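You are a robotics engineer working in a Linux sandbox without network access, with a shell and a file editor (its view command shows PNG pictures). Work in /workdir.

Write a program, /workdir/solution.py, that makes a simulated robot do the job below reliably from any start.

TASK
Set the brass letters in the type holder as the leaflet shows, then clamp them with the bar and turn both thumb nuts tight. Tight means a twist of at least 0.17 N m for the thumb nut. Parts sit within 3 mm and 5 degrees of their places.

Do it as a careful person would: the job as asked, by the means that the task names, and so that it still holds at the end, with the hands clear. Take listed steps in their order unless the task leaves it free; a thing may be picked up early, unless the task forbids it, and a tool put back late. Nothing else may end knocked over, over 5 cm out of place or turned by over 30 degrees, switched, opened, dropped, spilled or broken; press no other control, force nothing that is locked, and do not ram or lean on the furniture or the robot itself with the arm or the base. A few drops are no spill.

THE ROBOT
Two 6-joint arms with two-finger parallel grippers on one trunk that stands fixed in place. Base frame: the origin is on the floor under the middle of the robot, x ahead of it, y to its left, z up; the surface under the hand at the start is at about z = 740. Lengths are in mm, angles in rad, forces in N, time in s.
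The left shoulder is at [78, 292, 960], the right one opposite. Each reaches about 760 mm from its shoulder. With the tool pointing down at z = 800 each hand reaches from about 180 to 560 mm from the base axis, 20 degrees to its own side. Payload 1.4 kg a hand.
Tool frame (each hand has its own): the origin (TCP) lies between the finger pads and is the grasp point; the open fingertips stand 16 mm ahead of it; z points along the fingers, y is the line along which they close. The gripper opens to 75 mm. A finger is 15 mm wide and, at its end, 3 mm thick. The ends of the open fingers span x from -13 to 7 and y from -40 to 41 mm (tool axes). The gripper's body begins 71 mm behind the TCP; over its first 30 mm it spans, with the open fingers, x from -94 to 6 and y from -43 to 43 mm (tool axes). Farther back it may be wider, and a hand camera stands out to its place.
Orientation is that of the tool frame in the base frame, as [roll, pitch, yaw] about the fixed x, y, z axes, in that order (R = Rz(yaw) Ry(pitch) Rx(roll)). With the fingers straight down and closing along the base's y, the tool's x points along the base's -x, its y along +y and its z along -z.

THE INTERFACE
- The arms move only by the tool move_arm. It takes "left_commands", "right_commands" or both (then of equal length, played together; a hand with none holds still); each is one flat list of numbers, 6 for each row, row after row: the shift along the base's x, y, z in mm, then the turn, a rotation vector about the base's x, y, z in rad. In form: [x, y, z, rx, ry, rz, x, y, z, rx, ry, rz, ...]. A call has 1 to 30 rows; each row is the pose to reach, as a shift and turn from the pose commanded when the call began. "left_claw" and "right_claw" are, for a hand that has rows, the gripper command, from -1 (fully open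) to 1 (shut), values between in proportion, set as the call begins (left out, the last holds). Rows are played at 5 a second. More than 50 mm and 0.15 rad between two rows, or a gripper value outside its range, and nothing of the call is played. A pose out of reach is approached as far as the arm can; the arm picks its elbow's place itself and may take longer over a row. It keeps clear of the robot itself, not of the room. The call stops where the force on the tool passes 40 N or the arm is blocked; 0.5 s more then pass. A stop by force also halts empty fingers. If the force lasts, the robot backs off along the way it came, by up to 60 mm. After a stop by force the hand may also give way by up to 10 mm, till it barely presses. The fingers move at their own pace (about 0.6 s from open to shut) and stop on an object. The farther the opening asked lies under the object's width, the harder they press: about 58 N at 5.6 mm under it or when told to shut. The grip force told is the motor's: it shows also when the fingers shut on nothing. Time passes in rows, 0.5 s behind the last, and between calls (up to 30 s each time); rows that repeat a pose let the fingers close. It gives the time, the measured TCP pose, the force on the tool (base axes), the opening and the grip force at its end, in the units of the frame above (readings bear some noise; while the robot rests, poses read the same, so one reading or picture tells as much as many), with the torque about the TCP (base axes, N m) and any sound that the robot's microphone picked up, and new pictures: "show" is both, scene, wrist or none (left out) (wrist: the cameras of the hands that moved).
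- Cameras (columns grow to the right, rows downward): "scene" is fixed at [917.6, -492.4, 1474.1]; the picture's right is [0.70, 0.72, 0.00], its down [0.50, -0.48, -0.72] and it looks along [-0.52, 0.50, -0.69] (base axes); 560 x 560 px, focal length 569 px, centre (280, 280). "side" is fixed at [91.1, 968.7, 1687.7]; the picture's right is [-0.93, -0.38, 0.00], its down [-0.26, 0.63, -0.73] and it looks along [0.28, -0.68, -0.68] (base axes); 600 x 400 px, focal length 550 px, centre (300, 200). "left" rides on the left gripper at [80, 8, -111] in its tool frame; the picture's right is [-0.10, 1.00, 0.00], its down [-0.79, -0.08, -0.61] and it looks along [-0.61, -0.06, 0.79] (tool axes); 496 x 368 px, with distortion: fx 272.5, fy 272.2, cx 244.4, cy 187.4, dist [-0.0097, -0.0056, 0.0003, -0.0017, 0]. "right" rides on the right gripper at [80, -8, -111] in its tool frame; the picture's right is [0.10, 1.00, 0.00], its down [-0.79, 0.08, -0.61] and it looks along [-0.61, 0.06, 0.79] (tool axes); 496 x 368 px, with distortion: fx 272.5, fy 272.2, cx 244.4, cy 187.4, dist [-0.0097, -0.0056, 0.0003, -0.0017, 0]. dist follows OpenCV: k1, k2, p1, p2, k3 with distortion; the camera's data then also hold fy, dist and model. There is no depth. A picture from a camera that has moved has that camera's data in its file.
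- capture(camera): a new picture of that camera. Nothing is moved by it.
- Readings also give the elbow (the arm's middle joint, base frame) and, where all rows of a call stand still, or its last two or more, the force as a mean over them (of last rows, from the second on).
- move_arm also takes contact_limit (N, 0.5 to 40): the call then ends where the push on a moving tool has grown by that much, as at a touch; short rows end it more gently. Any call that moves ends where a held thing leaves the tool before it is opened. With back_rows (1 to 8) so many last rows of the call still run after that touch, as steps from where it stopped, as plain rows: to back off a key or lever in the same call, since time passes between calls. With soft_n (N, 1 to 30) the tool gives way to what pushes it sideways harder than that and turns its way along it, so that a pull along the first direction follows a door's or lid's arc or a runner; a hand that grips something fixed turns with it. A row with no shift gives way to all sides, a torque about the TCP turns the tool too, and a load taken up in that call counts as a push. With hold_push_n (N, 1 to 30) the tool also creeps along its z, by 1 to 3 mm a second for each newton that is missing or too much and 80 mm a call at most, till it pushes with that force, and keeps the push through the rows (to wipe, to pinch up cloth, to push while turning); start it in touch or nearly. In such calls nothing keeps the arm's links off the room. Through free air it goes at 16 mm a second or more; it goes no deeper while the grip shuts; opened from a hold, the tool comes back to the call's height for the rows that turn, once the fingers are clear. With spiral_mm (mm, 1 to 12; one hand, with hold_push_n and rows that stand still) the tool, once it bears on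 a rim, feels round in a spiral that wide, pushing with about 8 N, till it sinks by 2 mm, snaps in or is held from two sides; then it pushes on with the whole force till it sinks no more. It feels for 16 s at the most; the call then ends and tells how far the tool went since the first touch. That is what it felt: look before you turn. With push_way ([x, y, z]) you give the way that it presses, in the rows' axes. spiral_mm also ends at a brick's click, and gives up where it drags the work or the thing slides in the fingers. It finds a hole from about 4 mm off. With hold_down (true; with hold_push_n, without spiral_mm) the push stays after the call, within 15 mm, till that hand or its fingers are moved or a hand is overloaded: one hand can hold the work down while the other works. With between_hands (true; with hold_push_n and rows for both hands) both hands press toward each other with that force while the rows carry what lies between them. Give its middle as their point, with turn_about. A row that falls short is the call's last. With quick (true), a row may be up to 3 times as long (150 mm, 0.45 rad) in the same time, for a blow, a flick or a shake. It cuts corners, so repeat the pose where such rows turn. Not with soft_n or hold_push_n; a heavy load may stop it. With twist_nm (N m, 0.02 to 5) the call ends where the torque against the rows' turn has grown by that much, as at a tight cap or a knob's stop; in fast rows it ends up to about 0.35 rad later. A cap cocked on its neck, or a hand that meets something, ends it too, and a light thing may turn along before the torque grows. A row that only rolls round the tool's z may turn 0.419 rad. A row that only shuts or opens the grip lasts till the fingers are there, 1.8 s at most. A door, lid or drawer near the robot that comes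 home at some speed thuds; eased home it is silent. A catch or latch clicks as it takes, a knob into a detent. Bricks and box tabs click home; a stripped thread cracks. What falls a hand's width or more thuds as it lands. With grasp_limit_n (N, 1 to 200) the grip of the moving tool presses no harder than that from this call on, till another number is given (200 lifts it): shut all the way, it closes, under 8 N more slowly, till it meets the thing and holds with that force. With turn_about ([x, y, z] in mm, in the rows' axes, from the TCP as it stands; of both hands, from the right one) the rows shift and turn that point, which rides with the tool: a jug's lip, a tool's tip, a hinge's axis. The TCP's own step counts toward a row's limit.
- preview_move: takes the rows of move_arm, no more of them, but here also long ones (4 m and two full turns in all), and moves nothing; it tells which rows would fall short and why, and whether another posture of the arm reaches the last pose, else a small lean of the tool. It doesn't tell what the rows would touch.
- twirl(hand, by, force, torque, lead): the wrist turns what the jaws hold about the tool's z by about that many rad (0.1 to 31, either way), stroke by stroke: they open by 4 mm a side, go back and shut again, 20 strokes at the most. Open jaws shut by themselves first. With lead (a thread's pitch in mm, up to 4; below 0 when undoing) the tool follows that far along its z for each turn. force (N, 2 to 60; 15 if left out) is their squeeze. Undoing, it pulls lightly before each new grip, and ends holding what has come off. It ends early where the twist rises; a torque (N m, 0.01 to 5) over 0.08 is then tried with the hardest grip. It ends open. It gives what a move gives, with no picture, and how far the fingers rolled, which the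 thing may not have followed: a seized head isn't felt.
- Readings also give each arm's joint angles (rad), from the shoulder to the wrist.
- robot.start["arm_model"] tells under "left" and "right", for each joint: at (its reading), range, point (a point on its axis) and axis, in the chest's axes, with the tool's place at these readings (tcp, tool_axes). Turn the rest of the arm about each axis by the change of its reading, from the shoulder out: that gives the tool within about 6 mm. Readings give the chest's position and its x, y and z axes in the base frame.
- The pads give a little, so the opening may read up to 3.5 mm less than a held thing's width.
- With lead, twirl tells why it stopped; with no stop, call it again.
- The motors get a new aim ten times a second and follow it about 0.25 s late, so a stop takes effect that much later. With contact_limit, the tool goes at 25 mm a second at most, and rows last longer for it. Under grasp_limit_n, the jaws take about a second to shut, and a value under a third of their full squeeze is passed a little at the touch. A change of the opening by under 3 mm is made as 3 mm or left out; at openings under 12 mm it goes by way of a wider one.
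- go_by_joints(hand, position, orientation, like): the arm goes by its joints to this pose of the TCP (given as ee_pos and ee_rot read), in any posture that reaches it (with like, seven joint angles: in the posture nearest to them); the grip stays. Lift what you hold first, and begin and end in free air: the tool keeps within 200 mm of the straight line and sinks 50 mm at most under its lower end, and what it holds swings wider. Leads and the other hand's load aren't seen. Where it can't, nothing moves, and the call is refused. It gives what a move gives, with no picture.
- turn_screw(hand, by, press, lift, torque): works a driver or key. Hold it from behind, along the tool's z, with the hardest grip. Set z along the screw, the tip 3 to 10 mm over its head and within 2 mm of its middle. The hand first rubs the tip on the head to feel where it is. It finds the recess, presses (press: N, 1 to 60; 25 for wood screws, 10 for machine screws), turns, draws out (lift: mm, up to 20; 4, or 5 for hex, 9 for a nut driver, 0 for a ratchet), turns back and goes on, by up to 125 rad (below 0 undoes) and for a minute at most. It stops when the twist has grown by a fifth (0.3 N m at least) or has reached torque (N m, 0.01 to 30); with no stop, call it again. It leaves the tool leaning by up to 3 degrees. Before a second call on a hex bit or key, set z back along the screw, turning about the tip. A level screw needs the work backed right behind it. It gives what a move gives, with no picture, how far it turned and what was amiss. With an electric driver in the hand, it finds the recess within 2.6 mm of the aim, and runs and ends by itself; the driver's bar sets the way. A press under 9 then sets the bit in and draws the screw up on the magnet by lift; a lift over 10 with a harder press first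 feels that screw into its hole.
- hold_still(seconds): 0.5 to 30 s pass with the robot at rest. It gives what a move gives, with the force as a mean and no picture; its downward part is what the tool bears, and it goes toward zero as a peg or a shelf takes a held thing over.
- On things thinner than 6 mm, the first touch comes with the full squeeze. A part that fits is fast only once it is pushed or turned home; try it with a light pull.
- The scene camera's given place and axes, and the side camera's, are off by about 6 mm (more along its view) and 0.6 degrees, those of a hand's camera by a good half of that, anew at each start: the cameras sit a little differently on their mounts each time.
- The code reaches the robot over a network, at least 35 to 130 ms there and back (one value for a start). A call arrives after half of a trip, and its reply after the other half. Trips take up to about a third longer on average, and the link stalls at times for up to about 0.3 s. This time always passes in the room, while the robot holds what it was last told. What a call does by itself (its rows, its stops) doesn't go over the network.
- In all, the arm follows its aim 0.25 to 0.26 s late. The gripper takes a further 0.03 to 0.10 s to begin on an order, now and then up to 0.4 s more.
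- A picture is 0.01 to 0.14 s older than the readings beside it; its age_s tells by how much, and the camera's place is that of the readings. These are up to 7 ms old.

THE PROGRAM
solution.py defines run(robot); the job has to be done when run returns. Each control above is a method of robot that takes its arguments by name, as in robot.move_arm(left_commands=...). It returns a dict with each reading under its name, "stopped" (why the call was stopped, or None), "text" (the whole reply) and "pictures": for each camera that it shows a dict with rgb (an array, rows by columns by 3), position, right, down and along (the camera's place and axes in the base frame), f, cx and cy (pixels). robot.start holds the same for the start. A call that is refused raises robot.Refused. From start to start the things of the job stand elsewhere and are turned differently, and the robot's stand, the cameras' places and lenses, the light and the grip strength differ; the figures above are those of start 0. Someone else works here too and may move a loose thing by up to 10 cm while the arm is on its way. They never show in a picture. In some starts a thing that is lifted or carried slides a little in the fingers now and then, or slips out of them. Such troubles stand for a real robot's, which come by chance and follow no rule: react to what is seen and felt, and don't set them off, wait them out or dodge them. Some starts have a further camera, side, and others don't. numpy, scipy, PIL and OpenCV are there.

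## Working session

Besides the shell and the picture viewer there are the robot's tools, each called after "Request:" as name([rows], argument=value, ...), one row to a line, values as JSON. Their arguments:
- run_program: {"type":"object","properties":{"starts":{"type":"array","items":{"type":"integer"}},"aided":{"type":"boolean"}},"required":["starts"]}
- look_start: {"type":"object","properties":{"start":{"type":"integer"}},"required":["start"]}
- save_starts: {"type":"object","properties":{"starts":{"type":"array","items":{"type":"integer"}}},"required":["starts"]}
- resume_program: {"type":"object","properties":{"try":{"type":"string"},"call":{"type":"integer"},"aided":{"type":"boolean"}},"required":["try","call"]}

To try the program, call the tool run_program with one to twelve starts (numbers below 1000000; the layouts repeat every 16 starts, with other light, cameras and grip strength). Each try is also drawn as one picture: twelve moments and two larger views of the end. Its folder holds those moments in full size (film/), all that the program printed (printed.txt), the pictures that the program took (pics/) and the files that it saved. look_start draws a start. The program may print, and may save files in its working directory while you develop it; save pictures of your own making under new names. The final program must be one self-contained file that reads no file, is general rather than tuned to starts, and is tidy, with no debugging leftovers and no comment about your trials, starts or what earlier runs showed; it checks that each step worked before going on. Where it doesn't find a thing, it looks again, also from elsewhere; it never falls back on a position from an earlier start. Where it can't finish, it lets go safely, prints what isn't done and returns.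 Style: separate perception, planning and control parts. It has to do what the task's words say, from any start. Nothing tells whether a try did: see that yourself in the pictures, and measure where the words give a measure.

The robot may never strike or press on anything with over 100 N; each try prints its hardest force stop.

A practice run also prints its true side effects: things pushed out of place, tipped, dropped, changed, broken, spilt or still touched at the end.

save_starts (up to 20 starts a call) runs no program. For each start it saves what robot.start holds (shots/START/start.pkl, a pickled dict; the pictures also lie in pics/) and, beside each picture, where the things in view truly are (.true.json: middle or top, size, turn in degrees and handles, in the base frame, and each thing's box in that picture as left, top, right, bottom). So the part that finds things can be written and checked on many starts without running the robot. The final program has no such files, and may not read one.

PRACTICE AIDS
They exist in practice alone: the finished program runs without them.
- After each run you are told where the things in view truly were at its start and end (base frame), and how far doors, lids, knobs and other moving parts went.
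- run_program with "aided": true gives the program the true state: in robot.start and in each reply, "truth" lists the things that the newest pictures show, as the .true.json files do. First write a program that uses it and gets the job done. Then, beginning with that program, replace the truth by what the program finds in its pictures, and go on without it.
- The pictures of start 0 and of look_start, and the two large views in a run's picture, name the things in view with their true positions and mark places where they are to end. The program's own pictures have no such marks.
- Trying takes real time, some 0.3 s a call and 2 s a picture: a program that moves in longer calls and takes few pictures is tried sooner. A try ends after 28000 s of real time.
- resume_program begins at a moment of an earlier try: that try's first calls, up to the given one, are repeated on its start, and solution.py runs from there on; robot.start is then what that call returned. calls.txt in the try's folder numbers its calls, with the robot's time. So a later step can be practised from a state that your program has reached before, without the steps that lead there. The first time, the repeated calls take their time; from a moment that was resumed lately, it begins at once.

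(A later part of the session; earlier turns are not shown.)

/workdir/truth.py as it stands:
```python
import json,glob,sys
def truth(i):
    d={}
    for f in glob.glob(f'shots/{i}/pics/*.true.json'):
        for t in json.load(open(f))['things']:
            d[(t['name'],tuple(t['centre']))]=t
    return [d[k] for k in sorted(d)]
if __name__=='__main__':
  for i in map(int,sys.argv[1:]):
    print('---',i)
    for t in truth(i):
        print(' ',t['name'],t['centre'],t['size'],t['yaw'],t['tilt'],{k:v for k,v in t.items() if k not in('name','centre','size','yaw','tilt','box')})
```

View /tmp/a.png

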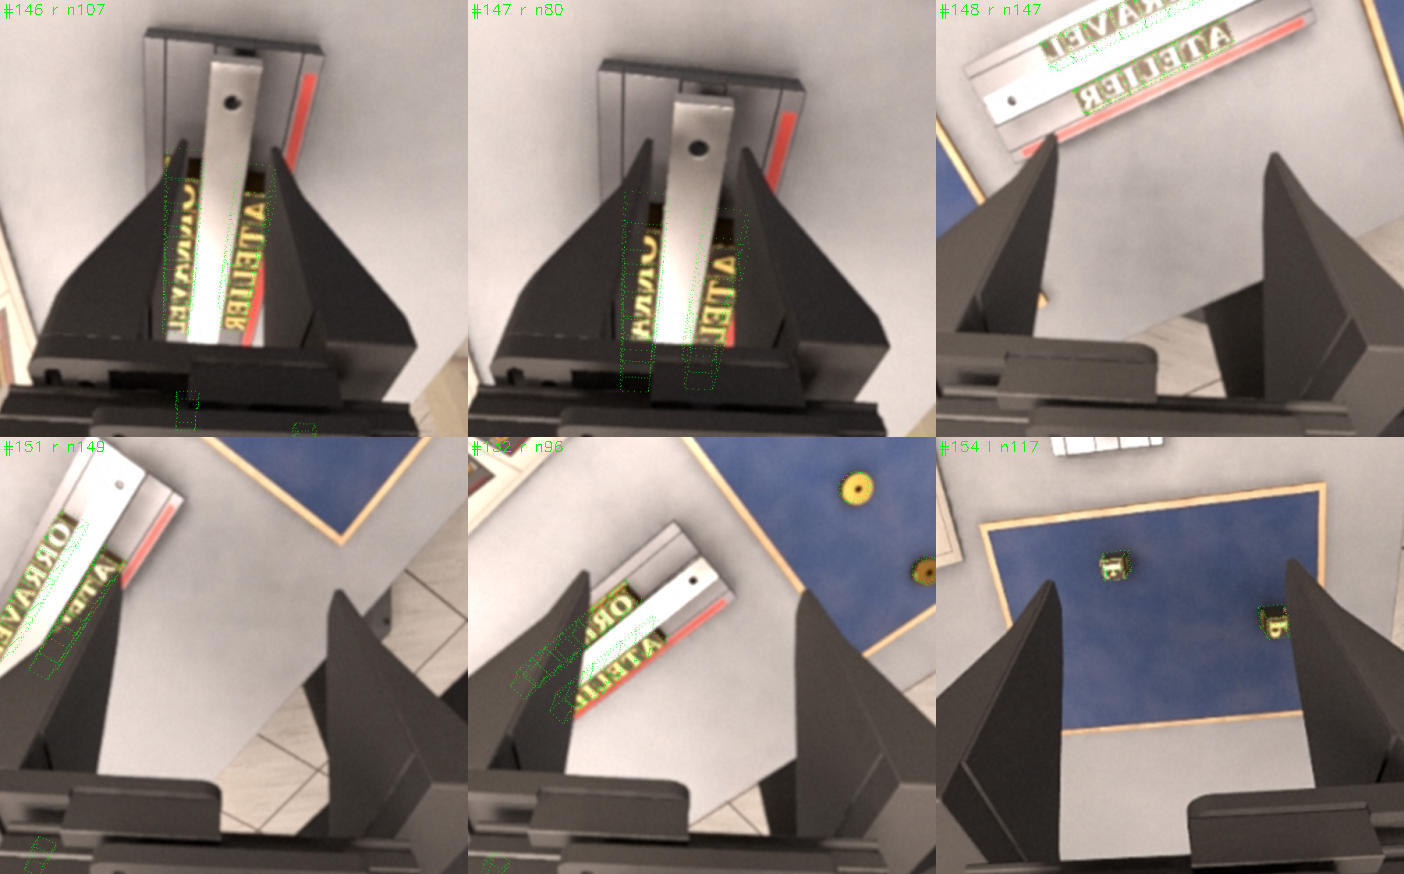

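```bash
cd /workdir && cat src/30_view.py
```

```text
# ======================================================================================
# Perception: pictures, edges, and where the hands and the fixtures truly are
# ======================================================================================


def camera_pose(picture):
    axes = np.array([picture["right"], picture["down"], picture["along"]]).T
    return pose(picture["position"], Rotation.from_matrix(axes).as_rotvec())


def colour_cast(rgb):
    """The tint of the grey things in a picture; lamps tend to be warm."""
    some, cast = rgb[::4, ::4].reshape(-1, 3) + 1, np.array([1.1, 1.0, 0.92])
    some = some[(some.min(1) > 50) & (some.max(1) < 250)]
    for spread in (1.4, 1.2):
        grey = some[(some / cast).max(1) < spread * (some / cast).min(1)]
        cast = np.median(grey / grey.mean(1, keepdims=True), 0) if len(grey) > 200 else cast
    return cast


def is_blue(rgb):
    return rgb[..., 2] > 1.05 * rgb[..., 0] + 7


def is_red(rgb):
    return rgb[..., 0] - rgb[..., 1] > 2 * abs(rgb[..., 1] - rgb[..., 2]) + 0.08 * rgb[..., 0] + 12


def brassiness(rgb):
    """About 1 on brass, 0 on grey, felt and wood."""
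    red, green, blue = np.moveaxis(rgb, -1, 0)
    yellow = (green - blue - 0.85 * np.maximum(red - green, 0)) / (np.minimum(green, 170) + 22)
    return np.clip((yellow - 0.045) / 0.1, 0, 1) * (red > 0.9 * green)


class View:
    """One picture of a hand's camera. `camera` and `tool` are set by the calibration."""

    def __init__(self, picture, side, opening):
        self.side, self.opening = side, opening
        self.focal = np.array([picture["f"], picture.get("fy", picture["f"])])
        self.centre = np.array([picture["cx"], picture["cy"]]) - 0.5
        self.dist = picture.get("dist", np.zeros(5))
        rgb = cv2.GaussianBlur(np.asarray(picture["rgb"], np.float32), (0, 0), 0.6)
        self.rgb = (rgb / colour_cast(rgb)).astype(np.float32)
        burnt = rgb[..., 0] > 246
        self.rgb[burnt, 0] = self.rgb[burnt, :2].max(-1)
        self.shine = self.rgb[..., 0] + self.rgb[..., 1] - 0.6 * self.rgb[..., 2]
        self.size = np.array(rgb.shape[1::-1])
        glare = self.glare = np.minimum(rgb[..., 0], rgb[..., 1]) > 246
        self.rgb[glare, 2] = np.minimum(self.rgb[glare, 2], 0.8 * self.rgb[glare, 1])
        self.rgb[glare, 0] = self.rgb[glare, 1]
        self.brass = brassiness(self.rgb)
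        self.camera = self.tool = np.eye(4)
        self.hidden = np.zeros(rgb.shape[:2], np.uint8)
        self.support, self.holder_there, self.held = 0, None, None  # edge points that fit; None: it does not tell

    @property
    def eye(self):
        return self.camera[:3, 3]

    def _distort(self, flat):
        x, y = flat[..., 0], flat[..., 1]
        k1, k2, p1, p2 = self.dist[:4]
        r = x * x + y * y
        radial = 1 + k1 * r + k2 * r * r
        return np.stack([x * radial + 2 * p1 * x * y + p2 * (r + 2 * x * x),
                         y * radial + 2 * p2 * x * y + p1 * (r + 2 * y * y)], -1)

    def project(self, points):
        local = (points - self.eye) @ self.camera[:3, :3]
        flat = np.clip(local[..., :2] / np.maximum(local[..., 2:], 1e-3), -2, 2)
        return self._distort(flat) * self.focal + self.centre

    def slope(self, points):
        """How the pixels of points move with the points."""
        local = (points - self.eye) @ self.camera[:3, :3]
        depth = np.maximum(local[..., 2:], 1.0)
        axes = self.camera[:3, :3].T
        return (axes[:2] - (local[..., :2] / depth)[..., None] * axes[2]) * (self.focal / depth)[..., None]

    def on_level(self, pixels, z):
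        """Where the rays through pixels meet a level plane."""
        seen = flat = (np.asarray(pixels, float) - self.centre) / self.focal
        for _ in range(2):
            flat = flat + seen - self._distort(flat)
        rays = np.concatenate([flat, np.ones_like(flat[..., :1])], -1) @ self.camera[:3, :3].T
        return self.eye + rays * ((z - self.eye[2]) / np.minimum(rays[..., 2], -1e-3))[..., None]

    def sample(self, image, pixels):
        where = pixels.reshape(-1, 2).astype(np.float32)
        count = len(where)
        where = np.resize(where, (count // 512 + 1, 512, 2))
        values = cv2.remap(image, where, None, cv2.INTER_LINEAR, borderMode=cv2.BORDER_REPLICATE)
        return values.reshape(-1, *image.shape[2:])[:count].reshape(pixels.shape[:-1] + image.shape[2:])

    def shows(self, pixels, hidden=None):
        """Whether pixels lie in the picture and are not hidden."""
        inside = ((pixels > 2) & (pixels < self.size - 3)).all(-1)
        spot = np.clip(np.round(pixels).astype(int), 0, self.size - 1)
        return inside & ((self.hidden if hidden is None else hidden)[spot[..., 1], spot[..., 0]] == 0)

    def paint(self, solids, grow=0):
        """The pixels covered by convex solids, each given by its corners."""
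        mask = np.zeros_like(self.hidden)
        for corners in solids:
            if ((corners - self.eye) @ self.camera[:3, 2]).min() > 5:
                cv2.fillConvexPoly(mask, cv2.convexHull((self.project(corners) * 8).astype(np.int32)), 1, shift=3)
        return cv2.dilate(mask, np.ones((2 * grow + 1,) * 2, np.uint8)) if grow else mask

    def trace(self, outline, reach, hidden=None):
        """Search across each point of an outline for its edge: which were found, where, and the normals."""
        pixels, slope = self.project(outline.points), self.slope(outline.points)
        along = (slope @ outline.along[..., None])[..., 0]
        normal = unit(along[:, ::-1] * (1, -1))
        normal *= np.sign(np.einsum("ni,nij,nj->n", normal, slope, outline.outward))[:, None]
        steps = np.arange(-np.ceil(reach) - 2, np.ceil(reach) + 2.1, 0.5)
        spots = pixels[:, None] + steps[:, None] * normal[:, None]
        colours, kind = self.sample(self.rgb, spots), outline.kind[:, None]
        change = (colours[:, 2:] - colours[:, :-2])[:, 3:-3]
        rise = np.where(kind < BRASS, np.einsum("nsc,nc->ns", change, EDGE_COLOURS[outline.kind % BRASS]), norm(change))
        inner, outer = colours[:, :-8], colours[:, 8:]
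        fits = np.select([kind == BLUE, kind == RED, kind == BRASS],
                         [is_blue(inner) & ~is_blue(outer), is_red(colours[:, 1:-7]),
                          brassiness(inner) > brassiness(outer) + 0.3], True)
        fits = fits[:, 1:-1] & (rise[:, 1:-1] >= np.maximum(np.maximum(rise[:, 2:], rise[:, :-2]), 3))
        rows = np.arange(len(rise))
        best = np.argmax(rise[:, 1:-1] * fits * (1 - 0.3 * (steps[5:-5] / reach) ** 2), 1)
        before, peak, after = (rise[rows, best + k] for k in range(3))
        offset = steps[5:-5][best] + 0.25 * (before - after) / np.minimum(before - 2 * peak + after, -1e-6)
        good = fits[rows, best]
        found = pixels + (good * offset)[:, None] * normal
        return good & self.shows(pixels, hidden) & self.shows(found, hidden), found, normal

    def misfit(self, points, found, normal):
        """Distances (pixels) of points from their edges, and how these change with the points."""
        return ((self.project(points) - found) * normal).sum(-1), (normal[:, None] @ self.slope(points))[:, 0]


def trust(residual, scale):
    """Weights that shut out what fits badly."""
    return 1 / (1 + (residual / scale) ** 2) ** 2


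def find_patch(views, is_colour, half, z, cell, near=None, yaws=range(-24, 25, 2)):
    """Best place for a coloured rectangle on a level plane: x, y, yaw, and the share of it seen."""
    xs, ys = np.arange(60, 860, cell), np.arange(-800, 800, cell)
    points = grid(xs, ys, [z]).reshape(len(xs), len(ys), 3)
    votes, count = np.zeros((2, len(xs), len(ys)), np.float32)
    for view in views:
        pixels = view.project(points)
        seen = view.shows(pixels)
        votes += seen * (1.4 * is_colour(view.sample(view.rgb, pixels)) - 0.4)
        count += seen
    votes /= np.maximum(count, 1)
    if near is not None:
        votes[~near(points)] = 0
    span = np.arange(-(int(norm(half) / cell) + 6), int(norm(half) / cell) + 7) * cell
    best = (0, 0, 0, -1)
    for yaw in np.multiply(yaws, DEG):
        local = abs(grid(span, span, [0]) @ spin(Z, yaw)[:3, :3])[:, :2].reshape(len(span), len(span), 2)
        inside, band = (local < half).all(-1), (local < np.add(half, 4 * cell)).all(-1)
        kernel = (inside / inside.sum() - 0.5 * (band & ~inside) / max(inside.sum(), (band & ~inside).sum()))
        score = cv2.filter2D(votes, -1, kernel.astype(np.float32), borderType=cv2.BORDER_CONSTANT)
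        i, j = np.unravel_index(np.argmax(score), score.shape)
        best = max(best, (xs[i], ys[j], yaw, score[i, j]), key=lambda entry: entry[3])
    return np.array(best[:3]), best[3]


def find_stripe(view):
    """The pixels of both ends of the holder's red stripe, and whether all of it shows; None if it is not there."""
    place, share = find_patch([view], is_red, np.array([3.1, STRIPE[2]]), TABLE + RAIL, 2.0)
    if share < 0.4:
        return None
    frame = pose((*place[:2], TABLE + RAIL), place[2] * Z)
    pixels = np.argwhere(is_red(view.rgb) & (view.hidden == 0))[:, ::-1]
    local = carry(inv(frame), view.on_level(pixels, TABLE + RAIL))
    local = local[(abs(local[:, 0]) < 9) & (abs(local[:, 1]) < STRIPE[2] + 60)]
    line, (low, high) = np.polyfit(local[:, 1], local[:, 0], 1), np.percentile(local[:, 1], [0.3, 99.7])
    along = lambda ys: view.project(carry(frame, np.c_[np.polyval(line, ys), ys, 0 * ys]))
    whole = view.shows(along(np.linspace(low - 8, high + 8, 60))).all() and 0.8 < (high - low) / STRIPE[2] / 2 < 1.2
    return along(np.array([low, high])), whole


class Calibration:
    """Least-squares estimate of the arms' errors, the cameras' mounts and the fixtures' places.

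    Each arm has joint offsets, joint flex under load, backlash, a step of its base and a step of
    its camera. Each fixture (holder, left tray, right tray) has x, y and yaw.
    """

    SPREAD = np.r_[np.full(6, 2.5 * DEG), np.array([0.01, 0.1, 0.2, 0.5, 0.5, 0.5]) * DEG, np.full(6, 0.04 * DEG),
                   10, 10, 10, DEG, DEG, DEG, 4, 4, 4, np.full(3, 0.4 * DEG)]
    USUAL = np.r_[np.zeros(6), 0, 0.03, 0.02, 0.3, 0.3, 0, -0.13, -0.04, 0, -0.03, -0.07, -0.04, np.zeros(12)] * DEG
    PART = {"left": slice(0, 30), "right": slice(30, 60)}
    EDGE_NOISE = 0.8  # pixels; neighbouring edge points err together, so more than one point's noise

    def __init__(self, chains, mounts):
        self.chains, self.mounts = chains, mounts
        self.forget()

    def forget(self):
        self.expected = np.r_[self.USUAL, self.USUAL, np.zeros(9)]
        self.x = self.expected.copy()
        self.prior = np.diag(np.r_[self.SPREAD, self.SPREAD, np.tile([60, 60, 0.2], 3)] ** -2.0)
        self.cov = inv(self.prior)
        self.known, self.fingers_seen = [False] * 3, set()
        self.records = {side: [] for side in SIDES}
        self.home = None  # where the holder first stood

    def fixture(self, index, x=None):
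        px, py, yaw = (self.x[60:] if x is None else x)[3 * index:3 * index + 3]
        return pose((px, py, TABLE), yaw * Z)

    def add_fixture(self, index, place):
        self.x[60 + 3 * index:63 + 3 * index] = self.expected[60 + 3 * index:63 + 3 * index] = place
        self.known[index] = True

    def anchor(self):
        """From now on the holder stays where it is thought to be, and all else is told relative to it."""
        self.prior[60:63, 60:63] += np.diag([1e4, 1e4, 1e8])
        self.expected[60:63], self.home = self.x[60:63], self.fixture(0)
        self.solve()

    def move_holder(self, step):
        """The holder has been moved; what the earlier views told of the arms still holds."""
        for places in [self.x[60:], self.expected[60:]] + [record[3] for record in sum(self.records.values(), [])]:
            places[:3] += step

    def mount(self, side):
        return nudge(self.mounts[side], self.x[self.PART[side]][24:])

    def _stand(self, side):
        base = pose(self.chains[side].base)
        return nudge(base, self.x[self.PART[side]][18:24]) @ inv(base)

    def _error(self, side, q, lash):
        x, torque = self.x[self.PART[side]], self.chains[side].mechanics(q)[2]
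        return x[:6] + x[6:12] * torque + x[12:18] * lash, torque

    def tool(self, side, q, lash=0.0):
        """The true tool pose at these joint readings."""
        return self._stand(side) @ self.chains[side].tool(q + self._error(side, q, lash)[0])

    def joints(self, side, tool):
        """The joint readings at which the tool truly has this pose (NaN if out of reach)."""
        q = self.chains[side].joints(inv(self._stand(side)) @ tool)
        rough = np.nan_to_num(q) - self.x[self.PART[side]][:6]
        return q - self._error(side, rough, 0.0)[0]

    def _predict(self, side, q, lash):
        """Camera poses, their derivatives by the arm's unknowns, and the scatter of single poses."""
        error, torque = self._error(side, q, lash)
        tool, jacobian, _ = self.chains[side].mechanics(q + error)
        tool = self._stand(side) @ tool
        camera = tool @ self.mount(side)

        def relay(origin):
            turning = np.broadcast_to(np.eye(6)[3:], q.shape[:-1] + (3, 6))
            return np.concatenate([lever(camera[..., :3, 3] - origin), turning], -2)

        joints = relay(tool[..., :3, 3]) @ jacobian
        mount = np.zeros_like(joints)
        mount[..., :3, :3] = mount[..., 3:, 3:] = tool[..., :3, :3]
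        basis = np.concatenate([joints, joints * torque[..., None, :], joints * lash[..., None, :],
                                relay(self.chains[side].base), mount], -1)
        scatter = joints @ np.swapaxes(joints, -1, -2) * (0.08 * DEG) ** 2
        return camera, basis, scatter + np.diag(np.repeat([0.3, 0.04 * DEG], 3) ** 2)

    def _place(self, view, camera):
        view.camera, view.tool = camera, camera @ inv(self.mount(view.side))

    def foresee(self, view, q, lash):
        """Give a view the camera pose that the readings alone suggest."""
        self._place(view, self._predict(view.side, q, lash)[0])
        solids = [carry(view.tool, solid) for solid in hand_solids(view.opening)]
        view.hidden = view.paint(solids, 2 if view.side in self.fingers_seen else 12)

    def locate(self, view, q, lash, covers=(), hint=None):
        """Fit a view to the fixtures' edges and learn from it. Gives the number of edge points that fit.

        covers are solids that may hide edges. hint pairs points of the holder with their rough pixels,
        and frees a holder that was anchored.
        """
        self.foresee(view, q, lash)
        start, basis, scatter = self._predict(view.side, q, lash)
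        link = np.zeros((15, 69))
        link[:6, self.PART[view.side]], link[6:, 60:] = basis, np.eye(9)
        cov = link @ self.cov @ link.T
        cov[:6, :6] += scatter
        freed = hint is not None and self.home is not None
        cov[6:9, 6:9] += freed * np.diag([20, 20, 0.1]) ** 2
        prior, z = inv(cov), np.zeros(15)
        hidden = view.hidden | view.paint(covers, 3) | cv2.dilate((view.brass > 0.9).astype(np.uint8), None)

        def equations(index, local, found, normal):
            place = self.fixture(index, self.x[60:] + z[6:])
            points = carry(place, local)
            residual, slope = view.misfit(points, found, normal)
            rows = np.zeros((len(points), 15))
            rows[:, :6] = -np.einsum("ni,nij->nj", slope, lever(points - view.eye))
            moves = lever(points - place[:3, 3])[..., [0, 1, 5]]
            rows[:, 6 + 3 * index:9 + 3 * index] = np.einsum("ni,nij->nj", slope, moves)
            return residual, rows

        def improve(matches, scale, noise):
            for _ in range(3):
                residual, rows = map(np.concatenate, zip(*(equations(*match) for match in matches)))
                weight = trust(residual, scale) / noise ** 2
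                info, pull = rows.T @ (rows * weight[:, None]), rows.T @ (weight * residual)
                step = -np.linalg.solve(info + prior, pull + prior @ z)
                z[:] += step
                self._place(view, nudge(start, z[:6]))
            return residual, info, pull + info @ step

        hints = [(0, *hint, np.tile(axis, (len(hint[0]), 1))) for axis in np.eye(2)] if hint else []
        if hints:
            improve(hints, 500.0, 3.0)
        for reach in (12, 7, 4, 2.5) if hints or len(self.records[view.side]) < 12 else (6, 3, 2):
            matches, expected = [], []
            for index in np.flatnonzero(self.known):
                local = FIXTURE_OUTLINES[index]
                outline = local.at(self.fixture(index, self.x[60:] + z[6:]))
                sight = unit(view.eye - outline.points)
                facing = (sight * outline.outward).sum(1)
                clear = np.select([outline.kind == DARK, outline.kind == LIGHT], [facing < -0.03, facing > 0.2], True)
                keep = clear & (sight[:, 2] > 0.3) & ((outline.kind >= BLUE) | (reach < 7))
                good, found, normal = view.trace(outline[keep], reach, hidden)
                matches.append((index, local.points[keep][good], found[good], normal[good]))
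                expected.append(view.shows(view.project(outline.points[keep]), hidden).sum())
            if sum(len(match[1]) for match in matches) < 15:
                fits = np.zeros(0, bool)
                break
            residual, info, pull = improve(matches + hints * 3 * (reach > 5), max(0.7, reach / 2.5),
                                           max(self.EDGE_NOISE, reach / 3))
            fits = (abs(residual) < 1) & (z @ prior @ z < 150)
        if expected and expected[0] > 40 and norm(view.eye - self.fixture(0)[:3, 3]) < 380:
            view.holder_there = fits[:len(matches[0][1])].sum() > 0.25 * expected[0]
        if fits.sum() < max(0.58 * sum(expected), 1):
            self._place(view, start)
            return 0
        if freed:
            self.move_holder(z[6:9])
            z[6:9] = 0
        values, vectors = np.linalg.eigh(info)
        strong = values > 1e-4
        root = (vectors * np.sqrt(values * strong)).T
        target = -(vectors.T @ pull) * strong / np.sqrt(np.maximum(values, 1e-4))
        soften = inv(np.linalg.cholesky(np.eye(15) + root[:, :6] @ scatter @ root[:, :6].T))
        self.records[view.side].append((q, lash, view.camera, self.x[60:] + z[6:], soften @ root, soften @ target))
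        self.solve()
        self._place(view, view.camera)
        return int(fits.sum())

    def fit_fingers(self, view):
        """Learn from the fingertips in a view how the camera sits on the hand."""
        local, part = finger_outline(view.opening), self.PART[view.side]
        index = np.arange(part.start + 24, part.stop)
        prior, step, nothing = inv(self.cov[np.ix_(index, index)]), np.zeros(6), 0 * view.hidden
        for reach in (14, 8, 4, 2, 2):
            view.camera = nudge(self.mounts[view.side], self.x[index] + step)
            good, found, normal = view.trace(local, reach, nothing)
            residual, slope = view.misfit(local.points[good], found[good], normal[good])
            rows = -np.einsum("ni,nij->nj", slope, lever(local.points[good] - view.eye))
            weight = trust(residual, reach) / self.EDGE_NOISE ** 2
            info = rows.T @ (rows * weight[:, None])
            step = step - np.linalg.solve(info + prior, rows.T @ (weight * residual) + prior @ step)
        if (abs(residual) < 1).sum() < 0.7 * len(local.points):
            return False
        total = self.prior @ self.expected
        total[index] += (info + prior) @ step + info @ self.x[index]
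        self.prior[np.ix_(index, index)] += info
        self.expected = np.linalg.solve(self.prior, total)
        self.fingers_seen.add(view.side)
        self.solve()
        return True

    def solve(self):
        for _ in range(2):
            info, pull = self.prior.copy(), self.prior @ (self.x - self.expected)
            for side, records in self.records.items():
                if not records:
                    continue
                q, lash, camera, fixtures, root, target = map(np.array, zip(*records))
                predicted, basis, _ = self._predict(side, q, lash)
                away = np.concatenate([gap(predicted, camera), self.x[60:] - fixtures], 1)
                residual = (root @ away[..., None])[..., 0] - target
                rows = np.zeros((len(q), 15, 69))
                rows[..., self.PART[side]], rows[..., 60:] = root[..., :6] @ basis, root[..., 6:]
                weight = np.ones(len(q)) if len(q) < 4 else 1 / (1 + (residual ** 2).sum(1) / 30)
                rows, residual = rows * weight[:, None, None] ** 0.5, residual * weight[:, None] ** 0.5
                rows = rows.reshape(-1, 69)
                info, pull = info + rows.T @ rows, pull + rows.T @ residual.ravel()
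            self.cov = inv(info)
            self.x = self.x - self.cov @ pull
```

```bash
cd /workdir && cat src/80_skills.py; cat dev/lib.py; cat dev/rec.py | head -120
```

```text
# ======================================================================================
# Control: going about and looking
# ======================================================================================


class Scout:
    """Moves the hands about the table, one at a time, and looks at things with them."""

    def __init__(self, robot):
        self.robot = robot
        self.world = World(robot.start)
        self.calibration = self.world.calibration
        self.hands = {side: Hand(robot, side, self.world.chains[side], self.calibration) for side in SIDES}
        self.out = set(SIDES)  # hands that are not parked
        self.surveyed, self.mishaps = False, 0
        self.astray = 0  # views in a row that should have shown the holder and did not

    def travel(self, hand, goals, opening=None):
        """Go to the first of these joint goals that has a clear route. Tells whether one had."""
        if len(goals):
            for side in self.out - {hand.side}:
                self.park(self.hands[side])
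            self.out.add(hand.side)
        return self._move(hand, goals, opening)

    def _move(self, hand, goals, opening=None):
        space, balls = self.world.space(), hand.balls(opening)
        for goal in goals[:12]:
            routes = plan_route(self.calibration, hand.side, space, balls, hand.q, goal)
            for path, _ in zip(routes, range(4)):
                if hand.reaches(path):
                    hand.bias = np.eye(4)
                    hand.glide(path, opening)
                    hand.find_aim()
                    return True
        return False

    def travel_to(self, hand, tool, opening=None):
        goal = self.calibration.joints(hand.side, tool)
        if not (hand.chain.slack(goal) > 0.025 and self.travel(hand, [goal], opening)):
            raise Interrupted(f"the {hand.side} arm finds no way there")

    def park(self, hand):
        outward = np.sign(hand.chain.base[1])
        rests = [pointing_down((290, y * outward, 960), turn * outward) for y, turn in ((420, 0.4), (480, 0.7))]
        if not self._move(hand, hand.chain.joints(np.array(rests)), OPEN):
            raise Interrupted(f"the {hand.side} arm finds no way to its rest")
        self.out.discard(hand.side)

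    def look(self, hand, observe=True):
        """Take a picture, and learn from it where the hand, what it holds and the things round it are."""
        view, held = View(hand.picture(), hand.side, hand.opening), hand.held
        covers = self.world.pieces() + (pieces_of(held.kind, hand.tool @ hand.hold) if held else [])
        view.support = self.calibration.locate(view, hand.q, hand.lash, covers)
        if view.holder_there is not None:
            self.astray = 0 if view.holder_there else self.astray + 1
        hand.bias = view.tool @ inv(self.calibration.tool(hand.side, hand.q, hand.lash))
        if held:
            held.pose = view.tool @ hand.hold
            view.held = self.world.find_held(view, held)
            if view.held:
                held.pose, hand.hold = view.held.pose, inv(view.tool) @ view.held.pose
            view.hidden |= view.paint(pieces_of(held.kind, held.pose), 4 if view.held else 16)
        if observe and (view.holder_there or view.holder_there is None):
            self.world.observe(view)
        return view

    def take_aim(self, hand):
        """The last look before the hand goes down to the holder."""
        view = self.look(hand, False)
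        if self.astray > 1:
            raise Interrupted("the holder is not where it was")
        return view

    def look_at(self, hand, target, distance, sight=-Z, yaw=None, observe=True):
        """Go where the camera sees a point and take a picture; None if this hand cannot."""
        goals = plan_vantage(self.calibration, hand.side, self.world.space(), hand.balls(OPEN), hand.q,
                             np.asarray(target, float), distance, unit(np.asarray(sight, float)), yaw)
        return self.look(hand, observe) if self.travel(hand, goals, OPEN) else None

    def nearest_hands(self, point):
        return sorted(self.hands.values(), key=lambda hand: norm(hand.chain.base - point) - 60 * (hand.side in self.out))

    def peek(self, point, distance, sight=-Z, observe=True):
        """Look at a point with whichever hand can."""
        views = (self.look_at(hand, point, distance + more, sight, None, observe)
                 for more in (0, 60) for hand in self.nearest_hands(point))
        return next(filter(None, views), None)

    def inspect(self, thing):
        """Have one more close look at a thing: from above, at its face, or else at its other end."""
        thing.looks += 1
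        normal = thing.pose[:3, 2] * (1, 1, 0)
        if norm(normal) < 0.5:
            normal = carry(spin(Z, 2.1 * thing.looks), -X) * (thing.looks > 1)
        elif thing.read:
            normal = 1.5 * carry(spin(Z, 0.4 * (-1) ** thing.looks), normal)
        elif thing.looks % 2 == 0:
            normal = -normal
        self.peek(thing.middle, 170, -normal - 0.9 * Z)

    def survey(self):
        """Calibrate both hands, find the fixtures and go over the trays."""
        self.calibration.forget()
        self.world.things = []
        for side in SIDES[::-1]:
            self.calibrate(self.hands[side])
        self.calibration.anchor()
        for side in SIDES:
            views = self.scan_tray(self.hands[side])
            if side == "right":
                self.world.find_bar(views)
            for view in views[::-1]:
                self.world.observe(view)
            for _ in range(3):
                for thing in [thing for thing in self.world.things if not thing.read]:
                    if thing in self.world.things and not thing.read and thing.looks < 3:
                        self.inspect(thing)
        self.surveyed = True

    def find_holder(self, hand):
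        """Find the holder by its red stripe, and fit this hand's camera to it. Gives that view."""
        calibration, outward = self.calibration, np.sign(hand.chain.base[1])
        places = [np.array([x, y, TABLE]) for y in (-50, 150, -250) for x in (440, 540, 340)]
        place = self.world.holder[:3, 3] if calibration.known[0] else places.pop(0)
        middle = (STRIPE[0] + STRIPE[1]) / 2
        for attempt in range(self.mishaps, self.mishaps + 14):
            sight = unit(np.array([0.45, -(0.25, 0.1, 0.4)[attempt % 3] * outward, -1]))
            goals = plan_vantage(calibration, hand.side, self.world.space(), hand.balls(), hand.q,
                                 place - (10 + 15 * (attempt % 2)) * X, 370, sight, 0.0)
            stripe = None
            if self.travel(hand, goals):
                view = View(hand.picture(), hand.side, hand.opening)
                calibration.foresee(view, hand.q, hand.lash)
                stripe = find_stripe(view)
            if stripe is None:
                place = places[attempt % len(places)]
                continue
            ends = view.on_level(stripe[0], TABLE + RAIL)
            yaw = heading(ends[1] - ends[0]) - np.pi / 2
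            place = carry(pose(ends.mean(0), yaw * Z), (-middle, 0, -RAIL))
            if stripe[1]:
                if not any(calibration.records.values()):
                    calibration.add_fixture(0, [*place[:2], yaw])
                hint = np.array([[middle, -STRIPE[2], RAIL], [middle, STRIPE[2], RAIL]]), stripe[0]
                view.support = calibration.locate(view, hand.q, hand.lash, hint=hint)
                if view.support > 120:
                    return view
        raise Interrupted("the type holder was not found")

    def follow_holder(self):
        """Find the holder anew after it has been moved, with all that is in it."""
        world, before = self.world, self.world.holder
        riders = [thing for thing in world.things if thing.done or world.on_holder(thing)]
        self.astray, world.doubt = 0, True
        self.find_holder(self.nearest_hands(before[:3, 3])[0])
        for thing in riders:
            thing.pose = world.holder @ inv(before) @ thing.pose

    def calibrate(self, hand):
        """Learn an arm's errors from views of the holder, and from its fingers how the camera sits."""
        views, outward = [self.find_holder(hand)], np.sign(hand.chain.base[1])
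        for y, distance, sight, yaw in ((0, 300, (0.5, -0.3, -1), 0), (20, 270, (0.2, -0.6, -1), -45),
                                        (0, 220, (0.1, -0.5, -1), -90), (70, 240, (0.5, -0.1, -1), -60),
                                        (60, 220, (0.6, -0.2, -1), 25), (90, 260, (0.3, 0, -1), -10)):
            views.append(self.look_at(hand, carry(self.world.holder, (0, y * outward, RAIL)), distance,
                                      np.multiply(sight, (1, outward, 1)), yaw * outward * DEG, False))
        views = [view for view in views if view]
        if sum(view.support < 100 for view in views) > 1 + self.mishaps:
            raise Interrupted(f"the {hand.side} hand's views of the holder do not agree")
        blend = copy(views[0])  # the fingers stay dark while the background changes
        blend.rgb = np.percentile([view.rgb for view in views], 75, axis=0).astype(np.float32)
        self.calibration.fit_fingers(blend)

    def scan_tray(self, hand):
        """Pictures that cover the tray on this hand's side and the table round it."""
        calibration, outward = self.calibration, np.sign(hand.chain.base[1])
        index, views = 1 + SIDES.index(hand.side), []
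        aside = lambda points: carry(inv(self.world.holder), points)[..., 1] * outward > HOLDER_HALF[1]
        for x, y, yaw in ((-30, 290, 0), (-100, 290, 20), (40, 290, -20), (-30, 400, 0), (-30, 220, 0)):
            if calibration.known[index]:
                break
            views.append(self.look_at(hand, carry(self.world.holder, (x, y * outward, 0)), 400, -Z, yaw * outward * DEG, False))
            found, share = find_patch([view for view in views if view], is_blue, np.array(FELT_HALF), FELT, 4.0, aside)
            if share > 0.6:
                calibration.add_fixture(index, found)
                views[-1] = self.look(hand, False)
        if not calibration.known[index]:
            raise Interrupted(f"the {hand.side} tray was not found")
        for x, y in ((-150, -90), (-150, 90), (-20, 100), (120, 90), (120, -90), (-20, -90)):
            target = carry(calibration.fixture(index), (x, y * outward, 20))
            views.append(self.look_at(hand, target, 270, -Z, 0.0, False))
        return [view for view in views if view]


import glob,pickle,sys,time
import numpy as np
np.set_printoptions(precision=2,suppress=True,linewidth=190)
for f in sorted(glob.glob('/workdir/src/[1-8]*.py')): exec(compile(open(f).read(),f,'exec'))
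sys.path.insert(0,'/workdir')
from mont import mont
def reading(r,side): return pose(r[side+'_ee_pos'],Rotation.from_euler('xyz',r[side+'_ee_rot']).as_rotvec())
def canvas(v,S=2): return cv2.resize(np.clip(v.rgb[:,:,::-1],0,255).astype(np.uint8),None,fx=S,fy=S,interpolation=cv2.INTER_CUBIC)
def dots(im,px,S=2,col=(0,255,0)):
    for p in np.round((px+.5)*S-.5).astype(int):
        if 0<=p[0]<im.shape[1] and 0<=p[1]<im.shape[0]: im[p[1],p[0]]=col
    return im
def edgeof(im,mask,S=2,col=(255,0,255)):
    m=cv2.resize(mask.astype(np.uint8),None,fx=S,fy=S,interpolation=cv2.INTER_NEAREST);im[cv2.dilate(m,None)!=m]=col;return im
def loadrec(path):
    D=pickle.load(open(path+'/rec.pkl','rb'));return D
def mkview(r):
    return View(dict(r['pic'],rgb=cv2.imdecode(r['png'],1)),r['side'],r['opening'])
from truth import truth
GOOD=['runs/015_start0','runs/015_start15','runs/015_start5','runs/015_start2','runs/015_start11','runs/014_start13']
def dataset(path):
    """views with their located cameras, truth (my frame), world"""
    D=loadrec(path);w=World(D['start']);w.calibration.__dict__.update({k:v for k,v in D['cal'].items() if k!='chains'});cal=w.calibration
    V=[]
    # relocate with the final calibration
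    saved=cal.records;x=cal.x.copy();cov=cal.cov.copy();cal.solve=lambda:None
    for r in D['rec']:
        cal.records={s:[0]*20 for s in SIDES}
        v=mkview(r);v.support=cal.locate(v,r['q'],r['lash']);v.tag=r['tag'];v.raw=cv2.imdecode(r['png'],1);V.append(v)
    T=truth(int(path.split('start')[1])%16);H=[t for t in T if 'holder' in t['name']][0]
    M=w.holder@pose((-H['centre'][0],-H['centre'][1],-740));out=[]
    for t in T:
        if 'letter' in t['name']:
            out.append(dict(letter=t['name'].split()[1].upper(),centre=carry(M,t['centre']),tilt=t['tilt'],yaw=(t['yaw']+90)*DEG+heading(M[:3,0]),foot=t['foot_top_z'][0]))
    return w,V,out
def quickset(path):
    D=loadrec(path);S=pickle.load(open(path+'/ds.pkl','rb'));w=World(D['start']);w.calibration.__dict__.update({k:v for k,v in D['cal'].items() if k!='chains'});V=[]
    for r,(c,t,n,tag) in zip(D['rec'],S['views']):
        v=mkview(r);w.calibration.foresee(v,r['q'],r['lash']);v.camera,v.tool,v.support,v.tag=c,t,n,tag;V.append(v)
    return w,V,S['T']
def crop(v,p,draws=(),S=3,R=40):
    im=canvas(v,S)
    for px,col in draws:dots(im,px,S,col)
    c=(v.project(p)+.5)*S-.5
    return np.ascontiguousarray(cv2.getRectSubPix(im,(2*R*S,2*R*S),tuple(map(float,np.round(c)+.5)))[::-1,::-1])
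def replay(run):
    D=loadrec(run);w=World(D['start']);w.calibration.__dict__.update({k:v for k,v in D['cal'].items() if k!='chains'});return D['rec'],w
def recview(w,r,things=True):
    v=mkview(r);w.calibration.foresee(v,r['q'],r['lash']);v.camera,v.tool,v.support=r['camera'],r['tool'],r['n']
    if things:w.things=[Thing(k,p,rd,grain=g,done=dn) for k,p,rd,dn,g in r['things']]
    if r['held']:v.hidden|=v.paint(pieces_of(r['held'][0],v.tool@r['held'][1]),6)
    return v


# ---- dev only
import pickle,time,traceback
np.set_printoptions(precision=1,suppress=True,linewidth=190)
REC=[];TAG=[''];W=[];STATES={};VERBOSE=[False]
import builtins
LOG=[]
def print(*a):
    s=' '.join(map(str,a))
    if not LOG:LOG.append(open('log.txt','w'))
    LOG[0].write(s+'\n');LOG[0].flush()
    if s.startswith(('END','Not done','The type is','DEV')):builtins.print(s[:130])
class Proxy:
    def __init__(s,robot,n=0):s.r=robot;s.start=robot.start;s.Refused=robot.Refused;s.n=n;s.clock=robot.start.get('clock',0)
    def __getattr__(s,name):
        def call(**k):
            s.n+=1
            try:r=getattr(s.r,name)(**k)
            except s.Refused as e:print('     REFUSED',name,e);raise
            s.clock=r.get('clock',s.clock)
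            if name=='preview_move' and 'every row is in reach' not in r['text']:print('     preview:',r['text'][:60],'...',r['text'][r['text'].find('('):][:90])
            if any(x in r.get('text','') for x in ('sound','heard','crack','thud')):print('     SOUND',[l for l in r['text'].split('\n') if any(x in l for x in ('sound','heard','crack','thud'))])
            if r.get('stopped'):print('     STOPPED',r['stopped'])
            return r
        return call
_pic=Hand.picture
def _picture(self):
    p=_pic(self);REC.append(dict(side=self.side,pic={k:v for k,v in p.items() if k!='rgb'},png=cv2.imencode('.png',p['rgb'])[1],q=self.q.copy(),lash=self.lash.copy(),opening=self.opening,tag=TAG[0],t=self.reply['clock'],
      held=self.held and (self.held.kind,self.hold.copy()),things=[(t.kind,t.pose.copy(),t.read,t.done,t.grain) for t in W[0].world.things] if W else []));return p
Hand.picture=_picture
_loc=Calibration.locate
def _locate(self,view,*a,**k):
    n=_loc(self,view,*a,**k);REC[-1].update(camera=view.camera,tool=view.tool,n=n,x=self.x.copy());return n
Calibration.locate=_locate
_init=Scout.__init__
def _i(self,robot):
    _init(self,robot);W[:]=[self]
Scout.__init__=_i
def clock():return W[0].robot.clock
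GOAL=[None]
def where(hand):
    A=W[0].world.holder[:3,:3];g=gap(hand.tool@hand.hold,GOAL[0]);return '%s %s F%s'%(g[:3]@A,g[3:]@A/DEG,np.array(hand.reply[hand.side+'_force']))
def _trace(cls,name):
    f=getattr(cls,name)
    def g(self,*a,**k):
        r=f(self,*a,**k)
        if GOAL[0] is not None and self.held:print('       %-7s'%name,where(self))
        return r
    setattr(cls,name,g)
_trace(Hand,'go');_trace(Hand,'press')
_look=Scout.look
def _l(self,hand,*a,**k):
    h0=hand.hold;t0=hand.tool;v=_look(self,hand,*a,**k)
    if VERBOSE[0]:
        s='     look #%d %s t%.0f n%d jump %s'%(len(REC)-1,hand.side[0],clock(),v.support,gap(hand.tool,t0)[:3])
        if hand.held:s+=(' ASTRAY%d'%self.astray if self.astray else '')+' held '+('%s f%.2f o%.2f'%(gap(hand.hold,h0)*[1,1,1,57,57,57],v.held.face,v.held.outline) if v.held else 'UNSEEN')
        print(s)
    return v
Scout.look=_l
def name(t):return '%s%s(%d,%d,%d%s)'%(t.kind,'!' if t.sure else '' if t.read else '?',*t.middle.round(),'' if t.upright else ' t%.0f'%(np.arccos(np.clip(t.pose[2,2],-1,1))/DEG))
def things():return ' '.join(name(t) for t in W[0].world.things if not t.done)
def _log(cls,fn,text,goal=None):
    f=getattr(cls,fn)
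    def g(self,*a,**k):
        print('  %s %s  [t%.0f c%d]'%(fn.replace('take_hold','pick'),text(self,*a,**k),clock(),self.robot.n))
        if goal:GOAL[0]=goal(self,*a,**k)
        try:return f(self,*a,**k)
        finally:
            if goal:GOAL[0]=None
    setattr(cls,fn,g)
_log(Worker,'take_hold',lambda s,m,*a:'%s %s w%.0f cost %.1f %s'%(name(m.thing),m.side,m.width,m.cost,'last' if m.last else ''))
_log(Worker,'put',lambda s,h,t:'%s tilt %.0f'%(t[:3,3],np.arccos(np.clip(t[2,2],-1,1))/DEG))
_log(Worker,'seat',lambda s,h,g,l:h.held.kind,lambda s,h,g,l:g)
_log(Scout,'inspect',lambda s,t:name(t))
for fn in ('recover','proofread','search','follow_holder'):_log(Job,fn,lambda s:things() if fn=='search' else '')
_log(Job,'make_room',lambda s,t:name(t))
_st=World.stands
def _stands(self,view,kind,place):
    r=_st(self,view,kind,place);_,l,f=read_face(view,place,6,(kind,),[0],view.hidden)[0];fit=fit_part(view,kind,f,LEVEL,(view.hidden,1+view.hidden),(2,2,2))
    g=gap(fit.pose,place);print('     stands',kind,r,'%.2f'%fit.face,(g[:3]@self.holder[:3,:3])[:2],'%.1f'%(g[5]/DEG));return r
World.stands=_stands
def pack(w):
    T=list(w.world.things);tp=lambda t:{k:v for k,v in t.__dict__.items() if k!='views'}
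    return pickle.dumps(dict(cal={k:v for k,v in w.calibration.__dict__.items() if k!='chains'},things=[tp(t) for t in T],
      job={k:v for k,v in w.__dict__.items() if k not in('robot','world','calibration','hands','rows','nuts')},nuts=[T.index(n) if n in T else None for n in w.nuts],rows=[[T.index(b) for b in r if b in T] for r in w.rows],
      hands={s:{k:v for k,v in h.__dict__.items() if k not in('robot','chain','calibration','reply','held')} for s,h in w.hands.items()}))
def restore(robot,path,call):
    D=pickle.load(open('/workdir/runs/'+path+'/rec.pkl','rb'));S=pickle.loads(D['states'][call])
    p=Proxy(robot,call);p.start=D['start'];w=Job(p);w.calibration.__dict__.update(S['cal']);w.calibration.home=S['cal'].get('home',w.world.holder)
    w.world.things=[Thing(**t) for t in S['things']];w.__dict__.update({k:v for k,v in S['job'].items() if k!='places'});w.surveyed=True;w.rows=[[w.world.things[i] for i in r] for r in S['rows']]
    w.nuts=[None if i is None else w.world.things[i] for i in S.get('nuts',[None,None])]
    for s,h in w.hands.items():h.__dict__.update(S['hands'][s])
    return w
_adv=Job.advance
def _advance(self):
    STATES[self.robot.n]=pack(self);TAG[0]='work';VERBOSE[0]=self.surveyed
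    if len(STATES)==2:print('survey done t%.0f'%clock(),self.calibration.x[60:]);print(things())
    return _adv(self)
Job.advance=_advance
def dump(w):
    cal={k:v for k,v in w.calibration.__dict__.items() if k!='chains'};STATES[w.robot.n]=pack(w)
    pickle.dump(dict(start=dict(w.robot.start),rec=REC,cal=cal,states=STATES),open('rec.pkl','wb'))
    print('END t%.0f call %d mishaps %d rows'%(clock(),w.robot.n,w.mishaps),[''.join(b.kind for b in r) for r in w.rows],things())
def state(hand,ref=None,tag=''):
    H=W[0].world.holder;r=hand.reply;s=hand.side;p=inv(H)@hand.tool@(hand.hold if hand.held else np.eye(4))
    lag=gap(hand.aim,hand.chain.tool(hand.q+hand.SAG))
    print('    %-8s t%.0f p%s yaw %.1f F%s M%s lag%s %s op%.1f g%.0f %s'%(tag,clock(),p[:3,3],heading(p[:3,0])/DEG,np.array(r[s+'_force']),r[s+'_ft_torque'],lag[:3],lag[3:]/DEG,hand.opening,r[s+'_grip_force'],r.get('sound') or ''))

_log(Worker,'lay_bar',lambda s,h,g:'',lambda s,h,g:g)
_log(Worker,'lower_bar_end',lambda s,m,e:e)
_log(Worker,'start_nut',lambda s,h,k,g:'%s %.0f'%(k.side,k.angle/DEG))
_log(Job,'seek_bar',lambda s:'')
_w=where
def where(hand):
    if hand.held.kind!='bar':return _w(hand)
    h=W[0].world.holes(Thing('bar',hand.tool@hand.hold))-STUDS;return '%s %s F%s'%(h[0],h[1],np.array(hand.reply[hand.side+'_force']))
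def _after(cls,fn,text):
    f=getattr(cls,fn)
    def g(self,*a,**k):
```

```bash
cd /workdir && for d in runs/0[23]*; do n=$(grep -c seek_bar $d/log.txt 2>/dev/null); [ "${n:-0}" -gt 0 ] && echo $d $n $(grep -A6 -m1 -B4 seek_bar $d/log.txt | grep -v "look #" | cut -c1-60 | tr '\n' '|'); done; grep -n "BAR_" src/20_kit.py src/25_shape.py | cut -c1-200; grep -n "def plan_search" -A14 src/60_grasp.py src/55_route.py; grep -n "def leaflet_solids" -A8 src/*.py; sed -n 120,200p dev/rec.py; cat e5.py
```

```text
runs/026_start1 1 bar end #145 None 0.64 0.36 0.69| bar end #145 [387. 56.1 758.2] 1.13 0.55 0.85| locate_bar False [-1.2 0.8 14.8 -1.6 -0.3 37. ] [385.3| seek_bar [t1266 c740]|
runs/026_start6 2 bar end #121 None 0.99 0.62 0.63| bar end #121 [ 385.7 -373.6 756.3] 1.52 0.76 0.88| locate_bar False [ 82. -253.4 15.1 -143. -478. | seek_bar [t1076 c616]|
runs/026_start8 2 bar end #141 [ 529.9 -264.1 757.7] 1.04 0.61 0.81| bar end #141 None 1.03 0.57 0.74| locate_bar False [-0.9 -1. 39.8 -0.6 -1. 39.9] [ 528.| seek_bar [t1280 c710]|
runs/028_start15 4 bar end #152 None 0.95 0.52 0.70| bar end #152 [427.5 37.6 776.2] 1.10 0.60 0.78| locate_bar False [-0.8 -0.1 40.3 -0.8 -0.1 38.9] [431.2| seek_bar [t1365 c755]| bar end #157 None 0.08 0.04 0.16|
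runs/028_start20 3 bar end #134 None 0.92 0.42 0.72| bar end #134 None 1.13 0.51 0.71| locate_bar False [-0.6 -0. 40.5 -0.5 -0. 39.6] [538.2| seek_bar [t1313 c696]|
runs/037_start30 10 Trying again: the right arm stopped: stopped in row 3 (right| recover [t1381 c800]| shut to 0.0| seek_bar [t1389 c804]|
runs/037_start40 1 Trying again: the right arm stopped: stopped in row 6 (right| recover [t1463 c839]| shut to 0.0| seek_bar [t1471 c843]| bar end #153 [ 613.2 -518.4 757. ] 1.33 0.55 0.96|
runs/037_start46 3 Trying again: the right arm stopped: stopped in row 6 (right| recover [t1446 c813]| shut to 0.0| seek_bar [t1470 c822]|
src/20_kit.py:13:FLOOR, RAIL, SPINE, BAR_SEAT, STUD_TOP = 8.0, 16.0, 17.0, 19.0, 37.0
src/25_shape.py:6:BAR_HALF, BAR_HEIGHT, BAR_BORE = (10.5, 130.0), 8.0, 3.8
src/25_shape.py:89:SHAPES["bar"] = Shape(np.multiply([(1, -1), (1, 1), (-1, 1), (-1, -1)], BAR_HALF), np.eye(4), 0, BAR_HEIGHT,
src/25_shape.py:90:                      [((-BAR_HALF[0], -BAR_HALF[1], 0), (*BAR_HALF, BAR_HEIGHT))])
src/25_shape.py:95:    edges = rectangle(-BAR_HALF[0], *BAR_HALF, BAR_HEIGHT, STEEL)[2:]
src/25_shape.py:96:    ring = carry(spin(Z, np.arange(13) * np.pi / 6), BAR_BORE * X)
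src/25_shape.py:97:    for centre in STUDS + BAR_HEIGHT * Z:
src/25_shape.py:111:BAR_SIDES = Outline.of([edge for z, kind in ((BAR_HEIGHT, STEEL), (0, STEEL_FOOT))
src/25_shape.py:112:                        for edge in rectangle(-BAR_HALF[0], *BAR_HALF, z, kind)[:2]], 3.0)
src/25_shape.py:113:BAR_MARKS = bar_marks()
src/25_shape.py:114:CLAMPED = BAR_SEAT + BAR_HEIGHT  # the height of a nut that is home
src/60_grasp.py:180:def plan_search(world, centre):
src/60_grasp.py-181-    """Points from above which the whole table is seen, the nearest to a centre first."""
src/60_grasp.py-182-    spots = carry(world.bench, grid(np.arange(-170, 200, 120), np.arange(-480, 481, 160), [20]))
src/60_grasp.py-183-    spots = spots[world.on_table(spots) & (spots[:, 0] > 200)]
src/60_grasp.py-184-    return [centre * (1, 1, 0) + (TABLE + 20) * Z, *spots[np.argsort(norm(spots - centre))]]
src/60_grasp.py-185-
src/60_grasp.py-186-
src/60_grasp.py-187-def slot_places(word, side, half):
src/60_grasp.py-188-    """The letters of a word, each with its pose in the holder when its row is closed up."""
src/60_grasp.py-189-    ends = np.cumsum([WIDTHS[letter] for letter in word]) - half
src/60_grasp.py-190-    x = side * (SLOT_INNER + SLOT_OUTER) / 2
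src/60_grasp.py-191-    return [(letter, pose((x, end - WIDTHS[letter] / 2, FLOOR))) for letter, end in zip(word, ends)]
src/60_grasp.py-192-
src/60_grasp.py-193-
src/60_grasp.py-194-def in_slot(world, goal, x, y, z, tilt=0.0, away=0.0):
src/50_space.py:79:def leaflet_solids(holder):
src/50_space.py-80-    """The leaflet stands behind the holder and leans away from it."""
src/50_space.py-81-    return [box(holder @ pose((146, 0, 0), 30 * DEG * Y), (0, -255, -20), (200, 180, 320))]
src/50_space.py-82-
src/50_space.py-83-
    def g(self,*a,**k):
        r=f(self,*a,**k);print('     %s %s'%(fn,text(self,r,*a)));return r
    setattr(cls,fn,g)
_after(World,'locate_bar',lambda s,r,b,v:'%s %s %s'%(r,(s.holes(b)-STUDS).ravel(),b.middle))
_fbe=find_bar_end
def find_bar_end(v,p,h):
    r=_fbe(v,p,h);print('     bar end #%d'%(len(REC)-1),r,'%.2f %.2f %.2f'%DBG[-1]);return r
_after(Hand,'is_caught',lambda s,r,*a:r)
_after(Groping,'sank',lambda s,r,a,b:'%s %s'%(r,b))
_after(World,'nut_height',lambda s,r,*a:r and '%.1f'%r)
_after(Worker,'pull_tight',lambda s,r,h,k,z:'%.2f read %s tilt %.0f angle %.0f'%(r,' '.join('%.2f'%x for x in TW[-14:]),np.arccos(-k.pinch[2,2])/DEG,k.angle/DEG))
TW=[];_tw=Hand.twist
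def _twist(s):TW.append(_tw(s));return TW[-1]
Hand.twist=_twist
_after(Worker,'turn',lambda s,r,h,k,z:'  h%.1f M%.2f lag %.1f F%s g%.0f %s t%.0f'%(z,_tw(h),gap(h.aim,h.chain.tool(h.q))[5]/DEG,np.array(h.reply[h.side+'_force']),h.reply[h.side+'_grip_force'],'SOUND '+h.reply['text'][:300] if 'sound' in h.reply['text'] or 'hear' in h.reply['text'] else '',clock()))
LIMIT=[3500]
class Limit(BaseException):pass
_adv2=Job.advance
def _advance2(self):
    if clock()>LIMIT[0] or self.mishaps>24:raise Limit('dev limit')
    try:return _adv2(self)
    except (Interrupted,self.robot.Refused):raise
    except Exception:print('BUG',traceback.format_exc()[-900:]);raise
Job.advance=_advance2
def go(w):
    try:w.run()
    except Limit:print('DEV LIMIT')
    finally:dump(w)
_ci=Hand.close_in
def _close_in(s,goal):
    a=gap(s.tool,goal)[:3];n=s.robot.n;_ci(s,goal)
    if s.robot.n>n:print('     close_in',a,'x%d'%(s.robot.n-n),gap(s.tool,goal)[:3])
Hand.close_in=_close_in
_gr=Hand.grip
def _grip(s,opening,*a,**k):
    _gr(s,opening,*a,**k)
    if opening==0 and not 16<s.opening<25:print('     shut to %.1f'%s.opening)
Hand.grip=_grip
def run(robot):
    LIMIT[0]=3200;go(restore(robot,'034_start34',1106))
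```

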